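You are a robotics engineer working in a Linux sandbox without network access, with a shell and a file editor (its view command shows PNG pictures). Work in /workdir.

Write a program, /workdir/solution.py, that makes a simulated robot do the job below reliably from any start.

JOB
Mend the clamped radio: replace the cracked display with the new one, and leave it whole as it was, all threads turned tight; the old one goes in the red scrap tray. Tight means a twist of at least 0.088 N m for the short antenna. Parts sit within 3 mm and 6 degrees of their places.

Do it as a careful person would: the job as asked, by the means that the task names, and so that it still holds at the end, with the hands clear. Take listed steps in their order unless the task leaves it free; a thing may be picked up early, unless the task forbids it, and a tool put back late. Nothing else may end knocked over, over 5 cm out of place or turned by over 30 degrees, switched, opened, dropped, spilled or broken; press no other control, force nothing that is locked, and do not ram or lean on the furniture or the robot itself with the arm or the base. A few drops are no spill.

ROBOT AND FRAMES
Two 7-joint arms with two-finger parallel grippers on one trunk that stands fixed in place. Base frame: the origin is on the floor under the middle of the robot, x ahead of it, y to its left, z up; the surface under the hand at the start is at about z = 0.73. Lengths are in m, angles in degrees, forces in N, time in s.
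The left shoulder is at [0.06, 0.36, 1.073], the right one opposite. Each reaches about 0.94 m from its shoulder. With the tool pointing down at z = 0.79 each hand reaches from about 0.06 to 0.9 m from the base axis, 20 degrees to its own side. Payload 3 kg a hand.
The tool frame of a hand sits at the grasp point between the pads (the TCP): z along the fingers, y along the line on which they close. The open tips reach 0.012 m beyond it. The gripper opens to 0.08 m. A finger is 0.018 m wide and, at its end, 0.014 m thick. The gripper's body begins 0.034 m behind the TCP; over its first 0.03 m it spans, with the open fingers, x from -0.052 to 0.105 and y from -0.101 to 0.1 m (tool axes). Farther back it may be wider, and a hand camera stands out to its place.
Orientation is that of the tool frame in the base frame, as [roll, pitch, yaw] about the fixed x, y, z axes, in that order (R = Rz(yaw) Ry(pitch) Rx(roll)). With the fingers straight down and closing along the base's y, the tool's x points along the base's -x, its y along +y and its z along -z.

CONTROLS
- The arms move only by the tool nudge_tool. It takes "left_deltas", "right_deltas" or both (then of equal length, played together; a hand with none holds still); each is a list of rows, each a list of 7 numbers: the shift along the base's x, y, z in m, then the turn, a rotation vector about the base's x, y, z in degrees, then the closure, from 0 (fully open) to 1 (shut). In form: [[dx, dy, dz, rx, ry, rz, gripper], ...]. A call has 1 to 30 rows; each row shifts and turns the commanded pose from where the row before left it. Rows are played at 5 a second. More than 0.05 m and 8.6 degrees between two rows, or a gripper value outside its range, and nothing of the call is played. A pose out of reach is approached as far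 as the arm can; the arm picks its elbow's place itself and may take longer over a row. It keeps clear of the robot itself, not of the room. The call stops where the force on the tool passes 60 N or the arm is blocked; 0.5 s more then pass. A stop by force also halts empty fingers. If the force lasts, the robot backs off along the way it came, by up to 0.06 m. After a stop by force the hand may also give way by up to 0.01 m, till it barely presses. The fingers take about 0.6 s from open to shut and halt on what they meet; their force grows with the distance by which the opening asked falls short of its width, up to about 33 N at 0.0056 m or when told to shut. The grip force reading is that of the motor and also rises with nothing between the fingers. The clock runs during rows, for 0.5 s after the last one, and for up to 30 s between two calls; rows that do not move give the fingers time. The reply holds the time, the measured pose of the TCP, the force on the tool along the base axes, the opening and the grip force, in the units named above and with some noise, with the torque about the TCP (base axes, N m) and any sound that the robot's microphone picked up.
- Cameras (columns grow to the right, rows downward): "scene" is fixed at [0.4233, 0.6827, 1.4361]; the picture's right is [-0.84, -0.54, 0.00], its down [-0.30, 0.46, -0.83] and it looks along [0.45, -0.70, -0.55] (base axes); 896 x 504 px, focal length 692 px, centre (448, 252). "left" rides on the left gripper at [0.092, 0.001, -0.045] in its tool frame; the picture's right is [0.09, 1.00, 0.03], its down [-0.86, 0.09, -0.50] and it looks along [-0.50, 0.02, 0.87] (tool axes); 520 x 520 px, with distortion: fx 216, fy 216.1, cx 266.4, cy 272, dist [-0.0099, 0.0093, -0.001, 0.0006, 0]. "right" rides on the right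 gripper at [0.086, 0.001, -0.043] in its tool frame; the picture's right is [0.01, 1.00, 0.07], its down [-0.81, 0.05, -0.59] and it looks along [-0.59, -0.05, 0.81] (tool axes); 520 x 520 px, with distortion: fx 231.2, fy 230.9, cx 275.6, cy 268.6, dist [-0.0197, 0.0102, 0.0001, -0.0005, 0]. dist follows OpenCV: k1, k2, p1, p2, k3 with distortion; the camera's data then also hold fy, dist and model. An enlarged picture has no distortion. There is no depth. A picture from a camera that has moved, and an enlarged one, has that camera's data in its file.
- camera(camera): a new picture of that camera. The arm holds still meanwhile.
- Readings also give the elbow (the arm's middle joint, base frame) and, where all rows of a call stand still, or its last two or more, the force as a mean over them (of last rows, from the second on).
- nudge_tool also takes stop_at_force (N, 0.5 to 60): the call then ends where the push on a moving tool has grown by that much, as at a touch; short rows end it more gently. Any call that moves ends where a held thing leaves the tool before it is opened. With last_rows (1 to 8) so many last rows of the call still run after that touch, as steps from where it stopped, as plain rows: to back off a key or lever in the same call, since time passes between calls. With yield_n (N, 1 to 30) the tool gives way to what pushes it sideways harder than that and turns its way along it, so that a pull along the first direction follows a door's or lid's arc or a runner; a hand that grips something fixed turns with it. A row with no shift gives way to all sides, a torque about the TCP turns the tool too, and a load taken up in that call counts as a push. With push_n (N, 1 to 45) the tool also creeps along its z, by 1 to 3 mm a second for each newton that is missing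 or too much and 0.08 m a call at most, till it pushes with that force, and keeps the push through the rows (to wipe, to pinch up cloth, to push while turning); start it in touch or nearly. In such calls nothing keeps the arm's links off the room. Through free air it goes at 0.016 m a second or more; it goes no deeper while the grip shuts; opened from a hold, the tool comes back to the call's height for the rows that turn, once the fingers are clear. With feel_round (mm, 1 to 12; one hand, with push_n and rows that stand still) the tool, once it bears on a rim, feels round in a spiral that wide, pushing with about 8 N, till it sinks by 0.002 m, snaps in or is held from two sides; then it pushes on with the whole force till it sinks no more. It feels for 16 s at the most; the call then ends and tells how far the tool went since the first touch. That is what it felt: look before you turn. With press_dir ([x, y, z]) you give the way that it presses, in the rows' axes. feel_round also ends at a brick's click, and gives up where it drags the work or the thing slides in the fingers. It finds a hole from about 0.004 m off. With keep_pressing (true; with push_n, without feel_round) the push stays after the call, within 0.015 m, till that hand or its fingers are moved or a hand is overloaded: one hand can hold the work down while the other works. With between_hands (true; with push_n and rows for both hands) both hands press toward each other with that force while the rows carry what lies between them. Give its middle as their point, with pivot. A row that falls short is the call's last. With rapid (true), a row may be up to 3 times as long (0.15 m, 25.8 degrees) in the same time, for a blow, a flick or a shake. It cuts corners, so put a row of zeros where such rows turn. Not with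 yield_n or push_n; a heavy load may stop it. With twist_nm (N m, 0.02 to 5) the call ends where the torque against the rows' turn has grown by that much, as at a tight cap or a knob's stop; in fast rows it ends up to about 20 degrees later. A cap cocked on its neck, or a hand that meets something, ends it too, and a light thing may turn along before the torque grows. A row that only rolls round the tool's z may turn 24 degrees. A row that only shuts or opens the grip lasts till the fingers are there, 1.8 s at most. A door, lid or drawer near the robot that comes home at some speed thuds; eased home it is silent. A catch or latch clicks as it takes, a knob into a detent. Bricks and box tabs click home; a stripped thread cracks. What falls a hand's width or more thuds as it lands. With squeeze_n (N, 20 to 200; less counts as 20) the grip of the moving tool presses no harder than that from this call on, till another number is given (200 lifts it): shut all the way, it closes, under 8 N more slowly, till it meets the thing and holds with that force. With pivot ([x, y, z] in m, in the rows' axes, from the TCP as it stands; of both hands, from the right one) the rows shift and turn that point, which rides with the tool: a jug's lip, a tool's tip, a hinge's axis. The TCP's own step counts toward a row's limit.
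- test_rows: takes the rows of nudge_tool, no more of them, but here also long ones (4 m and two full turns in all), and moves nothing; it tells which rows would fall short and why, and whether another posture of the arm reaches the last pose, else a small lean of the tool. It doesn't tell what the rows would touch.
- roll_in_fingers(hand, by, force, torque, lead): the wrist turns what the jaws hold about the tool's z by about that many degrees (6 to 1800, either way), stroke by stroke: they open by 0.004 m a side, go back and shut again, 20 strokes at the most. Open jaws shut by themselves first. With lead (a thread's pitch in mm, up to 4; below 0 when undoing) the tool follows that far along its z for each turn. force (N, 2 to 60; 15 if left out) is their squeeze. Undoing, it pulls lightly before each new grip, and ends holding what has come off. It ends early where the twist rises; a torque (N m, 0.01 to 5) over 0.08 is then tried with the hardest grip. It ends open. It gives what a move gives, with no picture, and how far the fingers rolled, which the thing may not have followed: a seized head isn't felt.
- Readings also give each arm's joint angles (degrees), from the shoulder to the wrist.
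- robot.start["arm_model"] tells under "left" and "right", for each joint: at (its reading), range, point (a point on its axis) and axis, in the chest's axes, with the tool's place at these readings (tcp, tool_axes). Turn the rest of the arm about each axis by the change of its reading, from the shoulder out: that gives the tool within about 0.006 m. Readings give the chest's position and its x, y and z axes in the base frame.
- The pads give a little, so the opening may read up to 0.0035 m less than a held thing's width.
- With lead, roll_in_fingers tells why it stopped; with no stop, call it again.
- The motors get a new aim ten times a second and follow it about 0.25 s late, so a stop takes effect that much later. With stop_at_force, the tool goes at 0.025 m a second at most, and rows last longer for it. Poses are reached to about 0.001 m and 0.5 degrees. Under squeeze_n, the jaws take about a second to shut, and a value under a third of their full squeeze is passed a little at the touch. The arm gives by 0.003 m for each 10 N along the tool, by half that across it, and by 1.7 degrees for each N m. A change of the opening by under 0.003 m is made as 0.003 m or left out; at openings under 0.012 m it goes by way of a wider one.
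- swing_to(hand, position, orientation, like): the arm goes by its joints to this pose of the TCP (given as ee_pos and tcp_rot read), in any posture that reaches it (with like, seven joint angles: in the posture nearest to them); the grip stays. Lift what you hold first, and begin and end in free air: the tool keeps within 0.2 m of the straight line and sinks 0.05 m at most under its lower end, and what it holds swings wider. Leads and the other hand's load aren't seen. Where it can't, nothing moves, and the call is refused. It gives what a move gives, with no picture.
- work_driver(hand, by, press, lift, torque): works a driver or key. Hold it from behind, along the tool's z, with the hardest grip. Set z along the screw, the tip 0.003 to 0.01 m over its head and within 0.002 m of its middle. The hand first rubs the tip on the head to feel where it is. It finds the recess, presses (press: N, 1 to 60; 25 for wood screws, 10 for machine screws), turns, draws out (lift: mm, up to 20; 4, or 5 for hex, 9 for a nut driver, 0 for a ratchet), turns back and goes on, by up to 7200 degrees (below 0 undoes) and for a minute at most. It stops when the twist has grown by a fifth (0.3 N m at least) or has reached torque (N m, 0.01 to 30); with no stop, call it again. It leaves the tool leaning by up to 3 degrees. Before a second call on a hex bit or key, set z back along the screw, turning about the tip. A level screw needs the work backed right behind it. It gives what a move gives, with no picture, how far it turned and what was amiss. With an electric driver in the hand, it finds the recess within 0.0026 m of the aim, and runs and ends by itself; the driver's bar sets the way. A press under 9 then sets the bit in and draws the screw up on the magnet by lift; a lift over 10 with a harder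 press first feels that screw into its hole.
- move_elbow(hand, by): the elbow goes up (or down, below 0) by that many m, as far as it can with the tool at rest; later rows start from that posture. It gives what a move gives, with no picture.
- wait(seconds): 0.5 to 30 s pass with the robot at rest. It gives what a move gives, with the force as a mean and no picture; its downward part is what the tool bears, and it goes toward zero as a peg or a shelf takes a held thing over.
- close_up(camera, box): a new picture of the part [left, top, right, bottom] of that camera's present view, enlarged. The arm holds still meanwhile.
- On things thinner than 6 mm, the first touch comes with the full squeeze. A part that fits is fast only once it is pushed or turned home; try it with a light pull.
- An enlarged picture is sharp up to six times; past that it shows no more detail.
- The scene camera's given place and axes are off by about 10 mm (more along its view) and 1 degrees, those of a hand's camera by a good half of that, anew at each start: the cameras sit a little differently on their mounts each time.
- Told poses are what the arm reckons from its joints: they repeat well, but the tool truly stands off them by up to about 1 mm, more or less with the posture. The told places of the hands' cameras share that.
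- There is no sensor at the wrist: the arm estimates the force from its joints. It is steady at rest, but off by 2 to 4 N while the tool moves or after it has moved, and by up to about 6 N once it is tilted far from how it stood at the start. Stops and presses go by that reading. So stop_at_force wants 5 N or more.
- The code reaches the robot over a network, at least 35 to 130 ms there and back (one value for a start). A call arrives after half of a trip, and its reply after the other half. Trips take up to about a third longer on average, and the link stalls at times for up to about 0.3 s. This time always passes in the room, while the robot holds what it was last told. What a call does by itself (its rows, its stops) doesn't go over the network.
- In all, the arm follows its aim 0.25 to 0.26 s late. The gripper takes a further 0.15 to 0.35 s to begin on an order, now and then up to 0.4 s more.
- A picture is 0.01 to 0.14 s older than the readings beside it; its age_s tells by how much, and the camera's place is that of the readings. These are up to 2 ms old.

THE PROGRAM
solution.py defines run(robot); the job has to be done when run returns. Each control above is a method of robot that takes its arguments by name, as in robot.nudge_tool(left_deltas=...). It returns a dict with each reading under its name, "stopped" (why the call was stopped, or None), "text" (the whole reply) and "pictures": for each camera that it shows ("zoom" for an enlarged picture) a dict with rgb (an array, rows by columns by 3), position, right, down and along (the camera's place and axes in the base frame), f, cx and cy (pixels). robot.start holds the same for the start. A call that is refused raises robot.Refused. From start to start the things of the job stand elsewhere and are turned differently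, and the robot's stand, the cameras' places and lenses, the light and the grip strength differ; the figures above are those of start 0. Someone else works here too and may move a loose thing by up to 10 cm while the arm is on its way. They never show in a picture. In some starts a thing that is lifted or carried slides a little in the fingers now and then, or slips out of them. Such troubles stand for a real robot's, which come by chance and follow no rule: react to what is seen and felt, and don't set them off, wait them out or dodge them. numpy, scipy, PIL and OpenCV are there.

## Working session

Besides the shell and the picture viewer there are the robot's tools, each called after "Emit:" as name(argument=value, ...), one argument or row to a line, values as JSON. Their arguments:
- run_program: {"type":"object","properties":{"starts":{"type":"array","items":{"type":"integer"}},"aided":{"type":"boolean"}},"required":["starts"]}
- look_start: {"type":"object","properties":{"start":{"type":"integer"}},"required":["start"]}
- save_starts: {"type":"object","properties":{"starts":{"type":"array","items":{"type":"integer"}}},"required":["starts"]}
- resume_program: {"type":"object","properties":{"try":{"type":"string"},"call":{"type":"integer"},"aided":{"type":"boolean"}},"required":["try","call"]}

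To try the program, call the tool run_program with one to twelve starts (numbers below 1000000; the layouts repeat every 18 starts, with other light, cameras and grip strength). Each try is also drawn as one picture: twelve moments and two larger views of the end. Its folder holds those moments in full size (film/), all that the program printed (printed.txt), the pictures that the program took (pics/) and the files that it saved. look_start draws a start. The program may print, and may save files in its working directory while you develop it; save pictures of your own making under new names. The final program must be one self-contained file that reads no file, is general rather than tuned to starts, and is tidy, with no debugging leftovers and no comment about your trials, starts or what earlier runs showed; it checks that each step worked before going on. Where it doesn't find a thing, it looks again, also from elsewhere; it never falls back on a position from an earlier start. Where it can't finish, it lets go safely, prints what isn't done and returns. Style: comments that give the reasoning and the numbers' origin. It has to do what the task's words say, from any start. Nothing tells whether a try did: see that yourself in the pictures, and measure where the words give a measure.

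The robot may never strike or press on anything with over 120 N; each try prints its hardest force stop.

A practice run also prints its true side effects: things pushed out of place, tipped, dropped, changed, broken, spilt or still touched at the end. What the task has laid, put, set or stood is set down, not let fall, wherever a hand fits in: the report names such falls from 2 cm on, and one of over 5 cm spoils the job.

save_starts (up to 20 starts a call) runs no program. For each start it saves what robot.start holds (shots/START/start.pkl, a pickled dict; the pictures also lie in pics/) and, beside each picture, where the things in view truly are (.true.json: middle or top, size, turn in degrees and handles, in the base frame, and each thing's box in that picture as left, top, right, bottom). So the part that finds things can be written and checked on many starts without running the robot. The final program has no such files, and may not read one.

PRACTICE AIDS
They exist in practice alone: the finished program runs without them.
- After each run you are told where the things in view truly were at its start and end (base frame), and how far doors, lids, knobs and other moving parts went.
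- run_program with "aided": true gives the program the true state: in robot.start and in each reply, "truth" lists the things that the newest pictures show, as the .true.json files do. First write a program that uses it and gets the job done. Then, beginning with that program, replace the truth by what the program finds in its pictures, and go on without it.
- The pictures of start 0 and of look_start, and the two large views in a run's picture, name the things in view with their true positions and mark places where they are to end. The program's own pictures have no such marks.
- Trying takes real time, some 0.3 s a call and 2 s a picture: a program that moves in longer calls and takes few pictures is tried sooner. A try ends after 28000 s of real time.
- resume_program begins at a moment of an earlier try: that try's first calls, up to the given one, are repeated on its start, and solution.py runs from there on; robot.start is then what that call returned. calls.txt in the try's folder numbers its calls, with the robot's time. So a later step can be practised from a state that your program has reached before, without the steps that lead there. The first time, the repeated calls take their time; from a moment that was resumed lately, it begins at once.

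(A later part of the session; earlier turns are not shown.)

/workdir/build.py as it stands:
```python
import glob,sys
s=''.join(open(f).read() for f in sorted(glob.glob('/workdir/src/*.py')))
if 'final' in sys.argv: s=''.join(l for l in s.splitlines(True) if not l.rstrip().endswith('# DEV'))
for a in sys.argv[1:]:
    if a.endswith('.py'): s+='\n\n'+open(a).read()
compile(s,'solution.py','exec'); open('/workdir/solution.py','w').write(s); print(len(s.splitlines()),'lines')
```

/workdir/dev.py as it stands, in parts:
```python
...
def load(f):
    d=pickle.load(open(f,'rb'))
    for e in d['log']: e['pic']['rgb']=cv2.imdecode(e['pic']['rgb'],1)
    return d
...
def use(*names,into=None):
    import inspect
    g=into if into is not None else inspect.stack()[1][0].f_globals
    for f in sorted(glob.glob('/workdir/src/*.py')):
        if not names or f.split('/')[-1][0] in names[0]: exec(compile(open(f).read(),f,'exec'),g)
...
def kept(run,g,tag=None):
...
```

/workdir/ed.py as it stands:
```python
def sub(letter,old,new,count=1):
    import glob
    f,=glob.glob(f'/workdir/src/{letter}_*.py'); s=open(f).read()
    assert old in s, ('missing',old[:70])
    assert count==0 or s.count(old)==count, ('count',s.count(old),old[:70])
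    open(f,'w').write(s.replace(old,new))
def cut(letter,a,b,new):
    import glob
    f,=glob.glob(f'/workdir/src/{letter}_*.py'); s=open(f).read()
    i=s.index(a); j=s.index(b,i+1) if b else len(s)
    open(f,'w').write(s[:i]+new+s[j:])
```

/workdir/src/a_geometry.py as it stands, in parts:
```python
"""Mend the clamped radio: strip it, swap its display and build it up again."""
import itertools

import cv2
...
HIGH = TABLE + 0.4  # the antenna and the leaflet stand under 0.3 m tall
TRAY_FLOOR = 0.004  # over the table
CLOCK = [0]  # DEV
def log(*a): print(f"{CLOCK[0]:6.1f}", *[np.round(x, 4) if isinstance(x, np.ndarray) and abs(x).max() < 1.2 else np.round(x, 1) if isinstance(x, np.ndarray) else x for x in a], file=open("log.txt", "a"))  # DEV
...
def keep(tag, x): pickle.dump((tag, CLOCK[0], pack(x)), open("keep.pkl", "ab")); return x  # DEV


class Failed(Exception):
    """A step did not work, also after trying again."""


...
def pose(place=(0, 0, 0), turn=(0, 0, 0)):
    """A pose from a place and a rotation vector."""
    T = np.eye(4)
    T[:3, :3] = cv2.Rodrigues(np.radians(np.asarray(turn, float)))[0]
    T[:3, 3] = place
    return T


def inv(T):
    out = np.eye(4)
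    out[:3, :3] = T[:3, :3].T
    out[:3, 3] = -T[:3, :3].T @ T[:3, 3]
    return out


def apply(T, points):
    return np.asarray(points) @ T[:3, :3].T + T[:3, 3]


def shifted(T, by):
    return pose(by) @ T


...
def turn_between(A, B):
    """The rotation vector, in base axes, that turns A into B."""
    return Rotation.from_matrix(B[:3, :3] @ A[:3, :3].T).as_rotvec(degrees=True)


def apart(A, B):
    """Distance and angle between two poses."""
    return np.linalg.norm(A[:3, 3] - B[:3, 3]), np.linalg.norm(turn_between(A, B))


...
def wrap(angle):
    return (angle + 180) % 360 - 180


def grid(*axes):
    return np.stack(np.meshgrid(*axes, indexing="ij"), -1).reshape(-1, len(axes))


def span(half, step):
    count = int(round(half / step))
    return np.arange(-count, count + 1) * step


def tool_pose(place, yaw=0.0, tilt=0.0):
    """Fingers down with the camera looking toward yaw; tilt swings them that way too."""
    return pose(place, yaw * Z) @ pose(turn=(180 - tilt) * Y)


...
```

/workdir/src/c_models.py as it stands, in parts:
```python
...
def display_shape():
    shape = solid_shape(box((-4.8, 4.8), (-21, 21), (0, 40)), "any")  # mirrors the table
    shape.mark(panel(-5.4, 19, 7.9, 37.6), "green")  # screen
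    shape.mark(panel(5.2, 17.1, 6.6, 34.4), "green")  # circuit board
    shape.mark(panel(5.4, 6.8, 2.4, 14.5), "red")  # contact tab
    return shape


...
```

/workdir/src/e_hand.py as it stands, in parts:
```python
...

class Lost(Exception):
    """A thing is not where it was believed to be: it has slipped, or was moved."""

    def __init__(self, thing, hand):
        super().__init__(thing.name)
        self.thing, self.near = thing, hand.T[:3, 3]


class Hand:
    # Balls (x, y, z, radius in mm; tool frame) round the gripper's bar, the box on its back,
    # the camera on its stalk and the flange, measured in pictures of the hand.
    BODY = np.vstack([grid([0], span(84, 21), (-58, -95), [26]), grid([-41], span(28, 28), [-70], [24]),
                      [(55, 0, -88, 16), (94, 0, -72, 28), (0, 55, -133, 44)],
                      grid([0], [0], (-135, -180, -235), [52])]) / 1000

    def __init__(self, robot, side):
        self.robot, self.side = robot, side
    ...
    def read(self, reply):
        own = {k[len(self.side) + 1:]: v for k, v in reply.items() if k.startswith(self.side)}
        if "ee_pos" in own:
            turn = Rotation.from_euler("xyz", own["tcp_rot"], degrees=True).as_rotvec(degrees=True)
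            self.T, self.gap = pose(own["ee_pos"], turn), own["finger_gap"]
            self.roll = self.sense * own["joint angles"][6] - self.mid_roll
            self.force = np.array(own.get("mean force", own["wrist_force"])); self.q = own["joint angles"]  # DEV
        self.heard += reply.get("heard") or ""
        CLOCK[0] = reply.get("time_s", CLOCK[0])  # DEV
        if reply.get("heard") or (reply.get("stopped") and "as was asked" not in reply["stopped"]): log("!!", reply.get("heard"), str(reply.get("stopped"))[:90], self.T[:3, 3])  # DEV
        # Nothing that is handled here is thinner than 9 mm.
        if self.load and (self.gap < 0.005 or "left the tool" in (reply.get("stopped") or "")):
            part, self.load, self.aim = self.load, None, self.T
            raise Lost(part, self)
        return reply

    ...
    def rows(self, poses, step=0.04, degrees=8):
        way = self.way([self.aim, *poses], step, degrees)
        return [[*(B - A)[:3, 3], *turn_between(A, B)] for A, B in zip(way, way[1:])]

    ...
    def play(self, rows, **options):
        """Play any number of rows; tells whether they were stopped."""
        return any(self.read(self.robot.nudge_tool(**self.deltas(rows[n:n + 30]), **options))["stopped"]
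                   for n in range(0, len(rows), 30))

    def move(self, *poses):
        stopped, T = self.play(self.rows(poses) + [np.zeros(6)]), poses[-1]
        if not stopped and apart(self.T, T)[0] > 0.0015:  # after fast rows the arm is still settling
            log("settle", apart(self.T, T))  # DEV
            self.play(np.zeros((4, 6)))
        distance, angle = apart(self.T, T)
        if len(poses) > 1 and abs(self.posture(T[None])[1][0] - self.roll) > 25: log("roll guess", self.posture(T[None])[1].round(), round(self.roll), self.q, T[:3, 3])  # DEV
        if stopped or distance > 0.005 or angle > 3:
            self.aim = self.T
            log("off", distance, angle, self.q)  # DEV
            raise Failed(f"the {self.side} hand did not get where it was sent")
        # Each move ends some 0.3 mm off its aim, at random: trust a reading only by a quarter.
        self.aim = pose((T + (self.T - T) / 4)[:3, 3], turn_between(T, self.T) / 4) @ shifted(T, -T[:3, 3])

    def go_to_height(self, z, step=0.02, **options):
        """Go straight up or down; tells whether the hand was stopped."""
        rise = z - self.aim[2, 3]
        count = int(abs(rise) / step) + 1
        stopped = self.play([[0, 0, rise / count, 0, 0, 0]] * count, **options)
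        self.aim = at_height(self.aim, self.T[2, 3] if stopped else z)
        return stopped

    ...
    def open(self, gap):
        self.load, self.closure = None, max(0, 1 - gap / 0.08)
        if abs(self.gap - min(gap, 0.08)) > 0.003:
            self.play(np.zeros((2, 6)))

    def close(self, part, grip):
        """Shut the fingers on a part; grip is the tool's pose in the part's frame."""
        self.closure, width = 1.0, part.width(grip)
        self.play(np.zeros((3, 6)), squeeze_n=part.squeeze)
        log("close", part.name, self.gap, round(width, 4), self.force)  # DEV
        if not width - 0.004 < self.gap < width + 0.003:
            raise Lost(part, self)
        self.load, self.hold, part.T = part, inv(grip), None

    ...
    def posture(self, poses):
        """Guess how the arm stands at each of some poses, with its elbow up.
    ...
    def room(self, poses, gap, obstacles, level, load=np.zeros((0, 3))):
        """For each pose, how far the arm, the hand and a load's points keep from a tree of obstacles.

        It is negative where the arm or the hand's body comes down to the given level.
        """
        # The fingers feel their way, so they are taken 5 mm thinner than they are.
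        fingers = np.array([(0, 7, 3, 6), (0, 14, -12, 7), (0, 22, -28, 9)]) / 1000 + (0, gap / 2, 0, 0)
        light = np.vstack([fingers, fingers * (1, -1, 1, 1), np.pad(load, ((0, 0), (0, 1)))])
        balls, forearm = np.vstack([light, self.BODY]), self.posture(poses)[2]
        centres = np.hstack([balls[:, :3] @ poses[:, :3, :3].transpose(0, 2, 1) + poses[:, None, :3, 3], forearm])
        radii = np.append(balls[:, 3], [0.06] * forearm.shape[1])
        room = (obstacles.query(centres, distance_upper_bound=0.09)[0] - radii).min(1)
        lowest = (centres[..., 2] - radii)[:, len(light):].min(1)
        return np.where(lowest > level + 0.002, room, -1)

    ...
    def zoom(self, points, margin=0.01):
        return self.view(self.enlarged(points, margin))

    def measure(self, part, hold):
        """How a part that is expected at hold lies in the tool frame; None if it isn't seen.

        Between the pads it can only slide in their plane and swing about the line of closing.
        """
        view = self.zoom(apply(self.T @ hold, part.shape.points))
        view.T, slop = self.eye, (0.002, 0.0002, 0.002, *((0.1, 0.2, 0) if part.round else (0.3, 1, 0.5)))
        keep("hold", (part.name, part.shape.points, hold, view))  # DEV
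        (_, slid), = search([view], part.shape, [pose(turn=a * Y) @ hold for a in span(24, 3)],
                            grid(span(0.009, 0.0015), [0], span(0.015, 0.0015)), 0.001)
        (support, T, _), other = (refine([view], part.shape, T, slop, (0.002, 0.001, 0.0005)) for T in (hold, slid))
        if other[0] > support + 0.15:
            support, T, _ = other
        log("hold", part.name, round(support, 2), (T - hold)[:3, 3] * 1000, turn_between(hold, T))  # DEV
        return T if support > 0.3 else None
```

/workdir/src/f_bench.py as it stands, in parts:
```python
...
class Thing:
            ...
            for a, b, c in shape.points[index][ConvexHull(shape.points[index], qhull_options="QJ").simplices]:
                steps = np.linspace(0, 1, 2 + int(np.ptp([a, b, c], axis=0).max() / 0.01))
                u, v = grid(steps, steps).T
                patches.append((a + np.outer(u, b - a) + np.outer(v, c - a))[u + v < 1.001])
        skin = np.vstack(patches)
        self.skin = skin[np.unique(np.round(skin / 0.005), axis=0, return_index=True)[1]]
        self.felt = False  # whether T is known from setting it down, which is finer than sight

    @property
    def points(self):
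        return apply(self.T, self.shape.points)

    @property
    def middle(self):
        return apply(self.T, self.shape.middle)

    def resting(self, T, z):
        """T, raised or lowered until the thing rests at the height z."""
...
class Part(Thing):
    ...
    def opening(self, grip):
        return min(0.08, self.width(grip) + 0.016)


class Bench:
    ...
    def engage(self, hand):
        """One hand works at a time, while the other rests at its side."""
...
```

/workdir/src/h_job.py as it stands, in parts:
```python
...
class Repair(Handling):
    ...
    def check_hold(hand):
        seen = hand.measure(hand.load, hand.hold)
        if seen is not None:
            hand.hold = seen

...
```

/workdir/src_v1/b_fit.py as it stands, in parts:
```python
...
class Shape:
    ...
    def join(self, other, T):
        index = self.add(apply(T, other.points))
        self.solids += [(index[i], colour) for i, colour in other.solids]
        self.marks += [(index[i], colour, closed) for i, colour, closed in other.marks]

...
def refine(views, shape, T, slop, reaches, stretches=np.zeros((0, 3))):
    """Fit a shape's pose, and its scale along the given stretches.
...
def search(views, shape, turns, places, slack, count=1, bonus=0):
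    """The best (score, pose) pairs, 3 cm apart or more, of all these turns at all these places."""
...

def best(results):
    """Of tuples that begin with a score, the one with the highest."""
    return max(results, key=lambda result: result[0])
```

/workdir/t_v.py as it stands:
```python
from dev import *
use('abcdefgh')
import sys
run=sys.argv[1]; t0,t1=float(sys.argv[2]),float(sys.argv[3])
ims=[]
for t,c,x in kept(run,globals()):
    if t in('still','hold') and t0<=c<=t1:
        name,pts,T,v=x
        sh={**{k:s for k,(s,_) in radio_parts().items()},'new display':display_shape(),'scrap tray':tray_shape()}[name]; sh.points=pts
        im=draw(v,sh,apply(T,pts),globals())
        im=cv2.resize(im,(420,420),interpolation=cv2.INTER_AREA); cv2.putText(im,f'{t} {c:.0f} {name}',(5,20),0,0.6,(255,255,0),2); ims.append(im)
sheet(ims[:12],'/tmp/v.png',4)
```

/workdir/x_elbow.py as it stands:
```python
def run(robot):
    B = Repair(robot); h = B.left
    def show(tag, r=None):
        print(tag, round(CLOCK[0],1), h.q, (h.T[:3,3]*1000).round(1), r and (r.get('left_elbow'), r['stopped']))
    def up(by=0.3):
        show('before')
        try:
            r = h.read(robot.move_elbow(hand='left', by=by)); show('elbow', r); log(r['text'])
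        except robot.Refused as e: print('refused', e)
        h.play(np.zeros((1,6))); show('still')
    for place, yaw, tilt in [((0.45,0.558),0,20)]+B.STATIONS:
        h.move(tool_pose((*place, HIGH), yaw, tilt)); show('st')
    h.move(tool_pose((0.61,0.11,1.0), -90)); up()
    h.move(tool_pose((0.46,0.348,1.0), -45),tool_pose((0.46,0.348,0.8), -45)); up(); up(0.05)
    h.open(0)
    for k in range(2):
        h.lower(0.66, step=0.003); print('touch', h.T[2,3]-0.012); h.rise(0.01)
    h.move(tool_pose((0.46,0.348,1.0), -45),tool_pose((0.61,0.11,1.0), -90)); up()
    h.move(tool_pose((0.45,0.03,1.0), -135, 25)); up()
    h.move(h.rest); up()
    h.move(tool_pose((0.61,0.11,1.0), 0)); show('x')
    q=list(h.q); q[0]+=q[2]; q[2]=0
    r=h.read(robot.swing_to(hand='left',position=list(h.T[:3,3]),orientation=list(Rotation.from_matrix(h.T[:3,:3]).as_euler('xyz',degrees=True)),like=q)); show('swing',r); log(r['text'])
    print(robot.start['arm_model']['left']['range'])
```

```bash
cd /workdir && cat runs/023_start8/log.txt
```

```text
  11.4 settle (np.float64(0.005070502933634896), np.float64(1.3758816238719305))
  12.8 off 0.005108815909777926 1.3758816238719305 [33.7, 1.3, 4.9, 109.7, 0.7, 68.7, 39.5]
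```

```bash
cd /workdir && python - <<'E'
from ed import *
cut('e','    def move(self, *poses):','    def go_to_height','''    def move(self, *poses):
        """Go through the poses; a fast move may end a few mm off, which a second one mends."""
        T = poses[-1]
        for way in (poses, [T], [T]):
            stopped = self.play(self.rows(way) + [np.zeros(6)])
            distance, angle = apart(self.T, T)
            if not stopped and distance < 0.002 and angle < 1:
                # Each move ends some 0.3 mm off its aim, at random: trust a reading only by a quarter.
                self.aim = pose((T + (self.T - T) / 4)[:3, 3], turn_between(T, self.T) / 4) @ shifted(T, -T[:3, 3])
                return
            self.aim = self.T
            log("off", round(distance, 4), round(angle, 1), self.q, self.text[:200].replace("\\n", "|"))  # DEV
            if stopped:
                break
        raise Failed(f"the {self.side} hand did not get where it was sent")

''')
sub('e','''        CLOCK[0] = reply.get("time_s", CLOCK[0])  # DEV''','''        CLOCK[0] = reply.get("time_s", CLOCK[0]); self.text = reply.get("text", "")  # DEV''')
E
python build.py x_elbow.py
```

```text
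1606 lines
```

Emit:
run_program(
  starts=[8],
)

```text
start 8: the program crashed; ended at 16 s after 10 calls; force stops 0; side effects: none; picture: runs/024_start8/film.png
truly, at the start (base frame, m): new display middle [0.824, -0.046, 0.71], turned -46.0 degrees; radio housing middle [0.603, 0.111, 0.78], turned -86.0 degrees; channel knob middle [0.61, 0.109, 0.846], turned -86.0 degrees; volume knob middle [0.612, 0.091, 0.844], turned -86.0 degrees; short antenna middle [0.609, 0.131, 0.876], turned -86.0 degrees; cracked display middle [0.596, 0.11, 0.808], turned -86.0 degrees; red scrap tray top [0.507, -0.059, 0.696], turned -117.0 degrees; scrap tray middle [0.507, -0.059, 0.703], turned -117.0 degrees; swab tube middle [0.545, 0.444, 0.725], turned -86.0 degrees; battery pocket middle [0.609, -0.425, 0.75], turned -120.0 degrees; brush cap middle [0.483, 0.47, 0.711], turned 144.0 degrees; tube cap middle [0.37, 0.44, 0.701], turned 75.0 degrees; dusting brush middle [0.589, 0.502, 0.73], turned -74.0 degrees
truly, at the end (base frame, m): new display middle [0.824, -0.046, 0.71], turned -46.0 degrees; radio housing middle [0.603, 0.111, 0.78], turned -86.0 degrees; channel knob middle [0.61, 0.109, 0.846], turned -86.0 degrees; volume knob middle [0.612, 0.091, 0.844], turned -86.0 degrees; short antenna middle [0.609, 0.131, 0.876], turned -86.0 degrees; cracked display middle [0.596, 0.11, 0.808], turned -86.0 degrees; red scrap tray top [0.507, -0.059, 0.696], turned -117.0 degrees; battery pocket middle [0.609, -0.425, 0.75], turned -120.0 degrees; scrap tray middle [0.507, -0.059, 0.703], turned -117.0 degrees
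st 2.4 [-6.7, -32.6, -21.5, 146.7, -3.3, 46.2, -24.8] [ 450.2  558.9 1120.3] None
st 4.8 [8.3, -27.3, 6.6, 138.7, 3.1, 68.5, -2.1] [ 449.5  250.  1120. ] None
st 7.0 [7.5, 20.7, 2.5, 83.3, -1.1, 76.0, -60.1] [ 720.4  250.3 1120. ] None
st 9.6 [26.7, 33.6, 2.7, 61.4, -0.2, 94.8, 9.0] [ 660.    30.  1120.5] None
st 13.4 [33.9, 1.7, 5.2, 109.1, 0.2, 69.0, 39.3] [ 501.1    1.2 1120.5] None
Traceback (most recent call last):
  File "solution.py", line 1594, in run
    h.move(tool_pose((*place, HIGH), yaw, tilt)); show('st')
    ~~~~~~^^^^^^^^^^^^^^^^^^^^^^^^^^^^^^^^^^^^^^
  File "solution.py", line 718, in move
    raise Failed(f"the {self.side} hand did not get where it was sent")
<run_path>.Failed: the left hand did not get where it was sent
```

```bash
cd /workdir && cut -c1-330 runs/024_start8/log.txt | grep -vE "^(left|right|chest|time)" | head -40
```

```text
  11.4 off 0.0047 1.7 [33.7, 1.4, 5.0, 109.5, 0.7, 68.9, 39.9] time_s: 11.4|left_ee_pos: [0.5016, 0.0044, 1.1205]|left_tcp_rot: [-179.3, -0.4, -178.5]|left_wrist_force: [4.0, 9.5, -1.6]|left_moment: [-0.49, 0.27, 0.43]|left_finger_gap: 0.08|left_grasp_force: 0.0|
  12.4 off 0.0024 1.0 [33.8, 1.4, 5.1, 109.6, 0.6, 68.4, 39.2] time_s: 12.4|left_ee_pos: [0.5012, 0.0021, 1.1202]|left_tcp_rot: [-179.1, 0.0, -179.5]|left_wrist_force: [7.7, 13.6, 0.1]|left_moment: [-0.85, 0.63, 0.68]|left_finger_gap: 0.08|left_grasp_force: 0.0|l
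  14.4 off 0.1954 15.1 [34.5, 3.2, 6.3, 107.5, 1.9, 66.5, 45.4] time_s: 14.4|left_ee_pos: [0.5008, -0.0271, 1.1228]|left_tcp_rot: [-176.5, 0.5, -174.7]|left_wrist_force: [2.7, 54.2, 6.6]|left_moment: [-3.2, 0.11, 0.98]|left_finger_gap: 0.08|left_grasp_force: 0.0|l
  15.2 off 0.1954 15.3 [34.4, 3.2, 6.3, 107.5, 2.0, 66.3, 45.2] time_s: 15.2|left_ee_pos: [0.5013, -0.0271, 1.1231]|left_tcp_rot: [-176.4, 0.5, -174.8]|left_wrist_force: [2.4, 54.7, 6.2]|left_moment: [-3.25, 0.07, 0.95]|left_finger_gap: 0.08|left_grasp_force: 0.1|
  16.1 off 0.1954 15.3 [34.4, 3.2, 6.3, 107.5, 2.0, 66.3, 45.2] time_s: 16.1|left_ee_pos: [0.5013, -0.0271, 1.1231]|left_tcp_rot: [-176.4, 0.5, -174.8]|left_wrist_force: [2.4, 54.7, 6.2]|left_moment: [-3.28, 0.1, 0.98]|left_finger_gap: 0.08|left_grasp_force: 0.1|l
```

```bash
cd /workdir && python - <<'E'
from ed import *
cut('e','    def move(self, *poses):','    def go_to_height','''    def move(self, *poses):
        stopped, T = self.play(self.rows(poses) + [np.zeros(6)]), poses[-1]
        distance, angle = apart(self.T, T)
        if len(poses) > 1 and abs(self.posture(T[None])[1][0] - self.roll) > 25: log("roll guess", self.posture(T[None])[1].round(), round(self.roll), self.q, T[:3, 3])  # DEV
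        if stopped or distance > 0.005 or angle > 3:
            self.aim = self.T
            log("off", distance, angle, self.q, self.force)  # DEV
            raise Failed(f"the {self.side} hand did not get where it was sent")
        # Each move ends some 0.3 mm off its aim, at random: trust a reading only by a quarter.
        self.aim = pose((T + (self.T - T) / 4)[:3, 3], turn_between(T, self.T) / 4) @ shifted(T, -T[:3, 3])

''')
s=open('x_elbow.py').read().replace("    for place, yaw, tilt in [(","    B.engage(None)\n    for place, yaw, tilt in [(");open('x_elbow.py','w').write(s)
E
python build.py x_elbow.py
```

```text
1602 lines
```

Emit:
run_program(
  starts=[8],
)

```text
start 8: the program ran to its end; ended at 69 s after 35 calls; force stops 0; side effects: none; picture: runs/025_start8/film.png
truly, at the start (base frame, m): new display middle [0.824, -0.046, 0.71], turned -46.0 degrees; radio housing middle [0.603, 0.111, 0.78], turned -86.0 degrees; channel knob middle [0.61, 0.109, 0.846], turned -86.0 degrees; volume knob middle [0.612, 0.091, 0.844], turned -86.0 degrees; short antenna middle [0.609, 0.131, 0.876], turned -86.0 degrees; cracked display middle [0.596, 0.11, 0.808], turned -86.0 degrees; red scrap tray top [0.507, -0.059, 0.696], turned -117.0 degrees; scrap tray middle [0.507, -0.059, 0.703], turned -117.0 degrees; swab tube middle [0.545, 0.444, 0.725], turned -86.0 degrees; battery pocket middle [0.609, -0.425, 0.75], turned -120.0 degrees; brush cap middle [0.483, 0.47, 0.711], turned 144.0 degrees; tube cap middle [0.37, 0.44, 0.701], turned 75.0 degrees; dusting brush middle [0.589, 0.502, 0.73], turned -74.0 degrees
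truly, at the end (base frame, m): new display middle [0.824, -0.046, 0.71], turned -46.0 degrees; radio housing middle [0.603, 0.111, 0.78], turned -86.0 degrees; channel knob middle [0.61, 0.109, 0.846], turned -86.0 degrees; volume knob middle [0.612, 0.091, 0.844], turned -86.0 degrees; short antenna middle [0.609, 0.131, 0.876], turned -86.0 degrees; cracked display middle [0.596, 0.11, 0.808], turned -86.0 degrees; red scrap tray top [0.507, -0.059, 0.696], turned -117.0 degrees; display holder middle [0.739, -0.005, 0.699], turned -53.0 degrees; scrap tray middle [0.507, -0.059, 0.703], turned -117.0 degrees; leaflet middle [0.96, 0.111, 0.817], turned -91.0 degrees; battery pocket middle [0.609, -0.425, 0.75], turned -120.0 degrees; swab tube middle [0.545, 0.444, 0.725], turned -86.0 degrees; antenna holder middle [0.755, 0.395, 0.703], turned -140.0 degrees
st 8.2 [-6.1, -32.9, -22.1, 147.0, -3.8, 45.9, -24.7] [ 449.7  558.9 1120. ] None
st 10.6 [8.8, -27.2, 6.1, 138.6, 2.8, 68.6, -1.6] [ 449.4  250.3 1120.5] None
st 12.9 [7.9, 20.5, 1.9, 83.5, -0.8, 75.8, -60.0] [ 720.2  250.1 1120.5] None
st 15.4 [27.0, 33.4, 2.2, 61.7, 0.3, 94.6, 8.9] [ 659.7   30.2 1120.4] None
st 17.2 [34.6, 2.0, 4.7, 108.7, -0.2, 69.6, 39.4] [ 500.5    0.1 1120.6] None
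st 19.2 [47.9, 30.3, 9.7, 69.0, -4.8, 81.1, 77.0] [ 469.6 -219.5 1119.9] None
before 22.8 [13.0, 13.8, 12.0, 111.6, -3.6, 54.9, -63.4] [ 610.   110.9 1000. ] None
elbow 23.7 [13.1, 13.8, 12.0, 111.6, -3.6, 54.9, -63.2] [ 609.8  110.6 1000. ] ([0.206, 0.3082, 1.3611], None)
still 24.5 [13.1, 13.8, 12.0, 111.6, -3.6, 54.9, -63.2] [ 609.8  110.6 1000. ] None
before 27.9 [2.8, 12.4, -0.9, 155.0, 0.7, 12.5, -43.8] [460.4 348.4 799.9] None
elbow 28.8 [2.8, 12.5, -0.9, 155.0, 0.8, 12.5, -43.8] [460.3 348.2 799.7] ([0.209, 0.354, 1.3641], None)
still 29.6 [2.8, 12.5, -0.9, 155.0, 0.8, 12.5, -43.8] [460.3 348.2 799.7] None
before 29.6 [2.8, 12.5, -0.9, 155.0, 0.8, 12.5, -43.8] [460.3 348.2 799.7] None
elbow 30.6 [2.8, 12.5, -0.9, 155.0, 0.8, 12.5, -43.8] [460.3 348.2 799.7] ([0.209, 0.354, 1.3641], None)
still 31.4 [2.8, 12.5, -0.9, 155.0, 0.8, 12.5, -43.8] [460.3 348.2 799.7] None
touch 0.6917
touch 0.6919
before 50.9 [14.6, 13.9, 10.5, 111.5, -3.1, 54.8, -63.5] [ 610.   109.3 1000.2] None
elbow 51.8 [14.5, 13.8, 10.5, 111.6, -3.1, 54.7, -63.5] [ 610.   109.8 1000.3] ([0.2049, 0.3071, 1.3608], None)
still 52.5 [14.5, 13.8, 10.5, 111.6, -3.1, 54.7, -63.5] [ 610.   109.8 1000.3] None
before 55.2 [12.4, 2.2, 20.8, 127.5, 27.8, 59.3, -118.2] [ 450.4   29.7 1000.1] None
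elbow 56.1 [12.4, 2.1, 20.8, 127.5, 27.8, 59.3, -118.1] [ 450.    29.8 1000.4] ([0.1401, 0.3119, 1.386], None)
still 56.9 [12.4, 2.1, 20.8, 127.5, 27.8, 59.3, -118.1] [ 450.    29.8 1000.3] None
before 62.3 [-32.1, -30.2, 2.1, 146.6, 15.2, 47.3, -38.9] [ 450.1  558.9 1119.8] None
elbow 63.2 [-32.1, -30.2, 2.1, 146.6, 15.2, 47.3, -39.0] [ 450.1  558.9 1119.9] ([-0.0129, 0.311, 1.3879], None)
still 64.0 [-32.1, -30.2, 2.1, 146.6, 15.2, 47.3, -39.0] [ 450.2  558.9 1119.8] None
x 67.4 [-13.9, 17.8, 41.2, 111.2, -14.0, 56.0, 33.7] [609.9 109.9 999.4] None
swing 69.2 [17.8, 13.7, 7.1, 111.6, -2.2, 54.9, 25.8] [609.4 109.8 999.1] ([0.2039, 0.3031, 1.3602], None)
[[-164.0, 164.0], [-99.0, 99.0], [-164.0, 164.0], [6.0, 174.0], [-164.0, 164.0], [-33.0, 179.0], [-209.0, 119.0]]
```

```bash
cd /workdir && cut -c1-330 runs/025_start8/log.txt | grep -vE "^(left|right|chest|time)" | head -40
```

```text
  23.7 time_s: 23.7
  28.8 time_s: 28.8
  30.6 time_s: 30.6
  51.8 time_s: 51.8
  56.1 time_s: 56.1
  63.2 time_s: 63.2
  69.2 time_s: 69.2
```

```bash
cd /workdir; python t_v.py runs/021_start5 219 361
```

```text
(no output)
```

View /tmp/v.png

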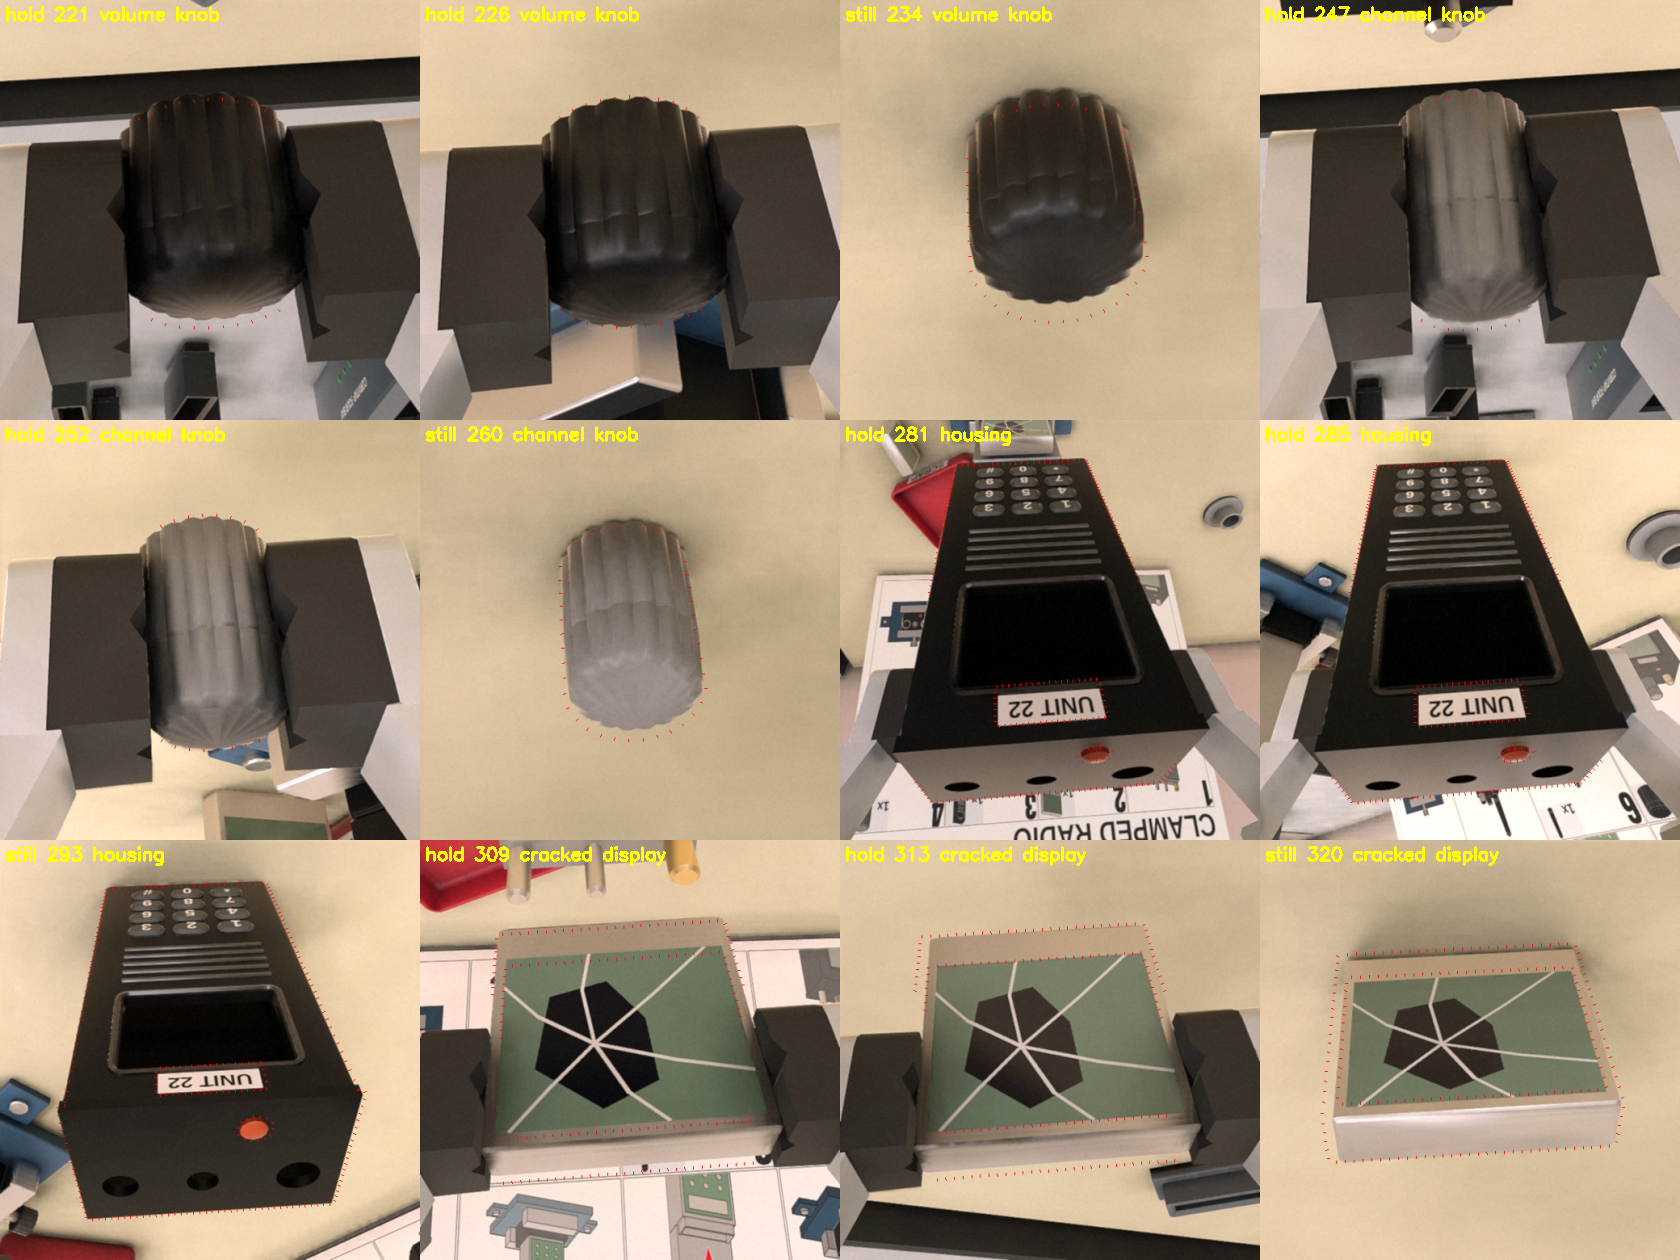

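```bash
cd /workdir && cat > t_h2.py <<'E'
from dev import *
use('abcdefgh')
import glob
for run in sorted(glob.glob('runs/0[12]*')):
    try: L=[(c,x) for t,c,x in kept(run,globals(),'hold') if 'display' in x[0]]
    except FileNotFoundError: continue
    for c,(name,pts,hold,v) in L:
        sh=display_shape(); 
        if sh.points.shape!=pts.shape: continue
        sh.points=pts
        nominal=inv(tool_pose((-0.004,0,pts[:,2].max()-0.004)))
        if apart(nominal,hold)[1]>8: continue
        out=[]
        for mode in (0,1,2):
            if mode: sh.solids=[(i,None) for i,_ in sh.solids]
            slop=(0.002,0.0002,0.002,0.3,1,0.5) if mode<2 else (0.002,0.0002,0.002,0.05,0.05,0.05)
            s,T,_=refine([v],sh,nominal,slop,(0.002,0.001,0.0005))
            d=(apply(T,sh.middle)-apply(nominal,sh.middle))*1000
            out.append(f"{s:.2f} {d.round(1)} {turn_between(nominal,T).round(1)}")
        print(run[5:],round(c),name[:3],' | '.join(out))
E
python t_h2.py
```

```text
014_start12 325 cra 0.71 [-0. -0. -0.] [0.3 1.2 0.1] | 0.93 [ 0.1 -0.  -0.1] [0.2 1.1 0.1] | 0.67 [ 0.9 -0.1 -0.7] [ 0.  0. -0.]
014_start12 416 new 0.73 [ 1.1  0.  -1.8] [ 0.   1.5 -0.1] | 0.99 [ 1.3  0.  -1.9] [ 0.1  1.2 -0. ] | 0.83 [ 2.4 -0.1 -2.7] [ 0.  0. -0.]
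014_start14 336 cra 0.71 [ 1.  -0.   0.5] [-0.1  1.2  0.4] | 0.91 [1.1 0.  0.4] [-0.1  1.2  0.4] | 0.78 [ 1.4 -0.  -0. ] [-0.  0.  0.]
014_start14 382 new 0.68 [-0.8 -0.   1.5] [0.  1.3 0.2] | 0.99 [-0.5 -0.   1.3] [0.  1.  0.3] | 0.83 [ 0.  -0.1  0.7] [-0.  0.  0.]
017_start0 270 cra 0.70 [0.8 0.  0.8] [ 0.1  1.5 -0. ] | 0.93 [ 1.2 -0.   0.5] [ 0.1  1.  -0. ] | 0.82 [1.8 0.  0.1] [ 0.  0. -0.]
017_start1 293 cra 0.70 [1.4 0.  1.3] [ 0.1  1.1 -0. ] | 0.88 [1.5 0.  1.3] [ 0.   1.2 -0. ] | 0.65 [ 2.4 -0.1  0.6] [ 0.  0. -0.]
017_start1 375 new 0.77 [-0.3  0.1  0.7] [-0.3  1.2  0.2] | 0.96 [-0.2  0.1  0.5] [-0.2  1.1  0.2] | 0.76 [ 0.6  0.  -0. ] [-0.  0.  0.]
017_start2 275 cra 0.71 [0.6 0.1 0.5] [-0.1  1.1 -0.1] | 0.91 [ 1.6 -0.  -0.3] [-0.  0. -0.] | 0.93 [ 1.6 -0.  -0.3] [-0. -0.  0.]
017_start3 283 cra 0.70 [ 1.6 -0.   0.1] [-0.1  1.2  0.4] | 0.96 [1.4 0.  0.3] [-0.1  1.6  0.2] | 0.64 [ 2.9  0.2 -0.9] [-0.  0.  0.]
017_start4 273 cra 0.71 [0.6 0.  1.3] [ 0.   1.5 -0. ] | 0.93 [1.  0.  0.9] [ 0.  1. -0.] | 0.79 [ 1.9 -0.1  0.2] [-0.  0. -0.]
017_start4 311 new 0.75 [-2.1  0.   1.4] [ 0.2  0.6 -0.4] | 0.99 [-1.6  0.   1.1] [0.1 0.9 0.1] | 0.76 [-0.7 -0.2  0.5] [-0.  0.  0.]
017_start5 299 cra 0.65 [ 1.6 -0.   0.5] [0.  1.4 0.3] | 0.91 [ 1.3 -0.1  0.7] [0.  2.2 0.2] | 0.73 [ 2.8  0.1 -0.3] [-0.  0.  0.]
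017_start9 289 cra 0.73 [ 0.4  0.1 -0.5] [-0.2  1.3  0.2] | 0.89 [ 0.5  0.1 -0.6] [-0.2  1.2  0.1] | 0.69 [ 1.6 -0.1 -1.4] [-0.  0.  0.]
020_start0 279 cra 0.72 [0.7 0.  0.5] [0.  1.6 0.1] | 0.96 [0.7 0.  0.5] [-0.   1.7  0. ] | 0.71 [ 2.2  0.3 -0.5] [-0.  0.  0.]
020_start0 292 cra 0.74 [-0.3  0.   0.7] [-0.1  0.8 -0.1] | 0.93 [0.5 0.1 0.6] [-0.   1.8  0. ] | 0.81 [ 2.1  0.3 -0.5] [-0.  0.  0.]
020_start0 362 new 0.76 [-1.3 -0.   1.5] [ 0.1  1.  -0.2] | 1.00 [-0.4  0.   1.2] [ 0.1  1.5 -0. ] | 0.80 [-0.1 -0.   0.8] [ 0.  0. -0.]
020_start5 309 cra 0.69 [ 1.  -0.1  0.8] [0.2 1.2 0. ] | 0.90 [ 1.2 -0.1  0.7] [0.1 1.1 0. ] | 0.78 [ 1.8 -0.2  0.3] [ 0.  0. -0.]
020_start5 318 cra 0.81 [0.7 0.  0.7] [ 0.1  0.2 -0.5] | 0.93 [ 1.  -0.   0.7] [ 0.2  0.8 -0. ] | 0.84 [ 1.5 -0.1  0.4] [ 0.  0. -0.]
021_start3 287 cra 0.75 [1.1 0.  0.3] [-0.2  1.2  0.1] | 0.97 [1.3 0.  0.5] [-0.1  2.7  0.3] | 0.64 [ 3.8  0.  -1.4] [-0.  0.  0.]
021_start3 293 cra 0.73 [1.1 0.1 0.3] [0.  1.1 0.5] | 0.94 [1.1 0.1 0.7] [-0.1  2.8  0.3] | 0.80 [ 3.8  0.5 -1.4] [-0.  0.  0.]
021_start5 309 cra 0.59 [ 4.8 -0.  -1.7] [-0.1 -2.7  0.1] | 0.95 [ 0.7 -0.   1. ] [0.  3.6 0.2] | 0.85 [ 3.2  0.3 -0.6] [-0.  0.  0.]
021_start5 313 cra 0.72 [ 1.  -0.1  0.4] [-0.   1.2 -0.1] | 0.92 [0.7 0.  1. ] [0.1 3.4 0.2] | 0.82 [ 3.1  0.4 -0.5] [-0.  0.  0.]
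021_start8 312 cra 0.73 [ 1. -0.  1.] [0.1 1.  0. ] | 0.95 [1.7 0.1 0.9] [0.1 2.  0. ] | 0.71 [ 3.4  0.2 -0.3] [ 0.  0. -0.]
021_start8 319 cra 0.79 [1.3 0.  0.8] [0.2 0.4 0.2] | 0.94 [1.6 0.  1. ] [0.1 2.  0. ] | 0.81 [ 3.4 -0.2 -0.2] [ 0.  0. -0.]
021_start8 398 new 0.20 [ 0.7  0.1 -0.2] [-0.1 -0.7 -0. ] | 0.26 [ 1.1  0.1 -0. ] [-0.  0.  0.] | 0.26 [ 1.1  0.1 -0. ] [-0.  0.  0.]
021_start9 297 cra 0.73 [-0.7  0.   1.1] [0.1 0.9 0. ] | 0.95 [0.1 0.  0.8] [ 0.1  1.5 -0.1] | 0.78 [ 1.5 -0.2 -0.2] [ 0.  0. -0.]
021_start9 302 cra 0.83 [-0.3  0.   1. ] [ 0.1  0.6 -0.1] | 0.94 [-0.1 -0.   1. ] [ 0.1  1.3 -0.1] | 0.75 [ 1.2 -0.2  0.1] [ 0.  0. -0.]
021_start9 373 new 0.87 [1.2 0.1 1.2] [ 0.1  1.2 -0.1] | 0.99 [1.4 0.1 1.1] [-0.   1.5 -0.2] | 0.75 [ 2.8 -0.2  0.1] [ 0.  0. -0.]
```

```bash
cd /workdir && rm -rf src_v2 && cp -r src src_v2 && python - <<'E'
from ed import *
sub('a','import itertools\n','import contextlib\nimport copy\n')
sub('a','''TRAY_FLOOR = 0.004  # over the table
''','''TRAY_FLOOR = 0.0035  # over the table
TIPS = 0.012  # how far the fingers reach beyond the TCP
''')
sub('a','''    """A step did not work, also after trying again."""
''','''    """A step cannot be done."""


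class Mishap(Exception):
    """A step has gone wrong in a way that calls for another try."""


class Lost(Mishap):
    """A thing is not where it was believed to be: it has slipped, or was moved."""

    def __init__(self, thing, hand):
        super().__init__(f"the {thing.name} is not where it should be")
        self.thing, self.near = thing, hand.T[:3, 3]
''')
cut('e','class Lost(Exception):','class Hand:','')
# ---- fit
sub('b','''    @property
    def size(self):''','''    def marks_only(self):
        shape = copy.copy(self)
        shape.solids = []
        return shape

    @property
    def size(self):''')
sub('b','''def best(results):''','''def confirm(view, shape, poses, slop, reaches):
    """The (support, pose) of a fit from the first pose, or from another if that is clearly better."""
    first, *others = (refine([view], shape, T, slop, reaches)[:2] for T in poses)
    return best([first, *(other for other in others if other[0] > first[0] + 0.12)])


def best(results):''')
# ---- hand
sub('e','''            self.roll = self.sense * own["joint angles"][6] - self.mid_roll
''','''            self.joints = own["joint angles"]
            self.roll = self.sense * self.joints[6] - self.mid_roll
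''')
sub('e','''            raise Failed(f"the {self.side} hand did not get where it was sent")''','''            raise Mishap(f"the {self.side} hand did not get where it was sent")''')
sub('e','''    def go_to_height(self, z,''','''    def untwist(self):
        """Left to itself, the elbow wanders out to the side: swing it back over the arm's line."""
        first, second, third, *others = self.joints
        if abs(third) > 25:
            turn = Rotation.from_matrix(self.aim[:3, :3]).as_euler("xyz", degrees=True)
            like = [wrap(first + third), second * float(np.cos(np.radians(third))), 0, *others]
            with contextlib.suppress(self.robot.Refused):
                self.read(self.robot.swing_to(hand=self.side, position=self.aim[:3, 3].tolist(),
                                              orientation=turn.tolist(), like=like))
            log("untwist", [first, second, third], self.joints[:3], apart(self.T, self.aim)[0].round(4))  # DEV

    def go_to_height(self, z,''')
sub('e','''        if not width - 0.004 < self.gap < width + 0.003:
''','''        if not width - 0.005 < self.gap < width + 0.003:  # the pads give, and the antenna tapers
            self.open(part.opening(grip))
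''')
sub('e','''        # The fingers feel their way, so they are taken 5 mm thinner than they are.
        fingers = np.array([(0, 7, 3, 6), (0, 14, -12, 7), (0, 22, -28, 9)])''','''        # The fingers do least harm where they touch, so they are taken 7 mm thinner than they are.
        fingers = np.array([(0, 7, 3, 2), (0, 14, -12, 4), (0, 22, -28, 7)])''')
cut('e','    def measure(self, part, hold):',None,'''    def check_hold(self):
        """See how the load lies in the fingers; returns the distance and angle by which it has slid.

        Between the pads it can only slide in their plane and swing about the line of closing.
        """
        shape, before = self.load.shape, self.hold
        view = self.zoom(apply(self.T @ before, shape.points))
        view.T, reaches = self.eye, (0.002, 0.001, 0.0005)
        slop = (0.002, 0.0002, 0.002, *((0.1, 0.2, 0) if self.load.round else (0.3, 1, 0.5)))
        keep("hold", (self.load.name, shape.points, before, view))  # DEV
        (_, slid), = search([view], shape, [pose(turn=a * Y) @ before for a in span(24, 3)],
                            grid(span(0.009, 0.0015), [0], span(0.015, 0.0015)), 0.001)
        support, seen = confirm(view, shape, (before, slid), slop, reaches)
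        if self.load.name.endswith("display"):  # its screen's border is far crisper than its outline
            support, seen = best([(support, seen), refine([view], shape.marks_only(), seen, slop, reaches)[:2]])
        log("hold", self.load.name, round(support, 2), (apply(seen, shape.middle) - apply(before, shape.middle)) * 1000, turn_between(before, seen).round(1))  # DEV
        if support > 0.3:
            self.hold = seen
        return apart(self.hold, before)
''')
E
sed -n 1,20p src/e_hand.py
```

```text
# ---------------------------------------------------------------------------
# An arm with its gripper and camera
# ---------------------------------------------------------------------------

class Hand:
    # Balls (x, y, z, radius in mm; tool frame) round the gripper's bar, the box on its back,
    # the camera on its stalk and the flange, measured in pictures of the hand.
    BODY = np.vstack([grid([0], span(84, 21), (-58, -95), [26]), grid([-41], span(28, 28), [-70], [24]),
                      [(55, 0, -88, 16), (94, 0, -72, 28), (0, 55, -133, 44)],
                      grid([0], [0], (-135, -180, -235), [52])]) / 1000

    def __init__(self, robot, side):
        self.robot, self.side = robot, side
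        model = robot.start["arm_model"][side]
        self.shoulder = np.add(robot.start["chest position"], model["point"][0])
        self.sense = np.sign(-np.dot(model["axis"][6], model["tool_axes"][2]))  # of the last joint
        self.mid_roll = self.sense * np.mean(model["range"][6])
        self.rest = tool_pose(self.shoulder * (0, 1.55, 0) + (0.45, 0, HIGH), tilt=20)
```

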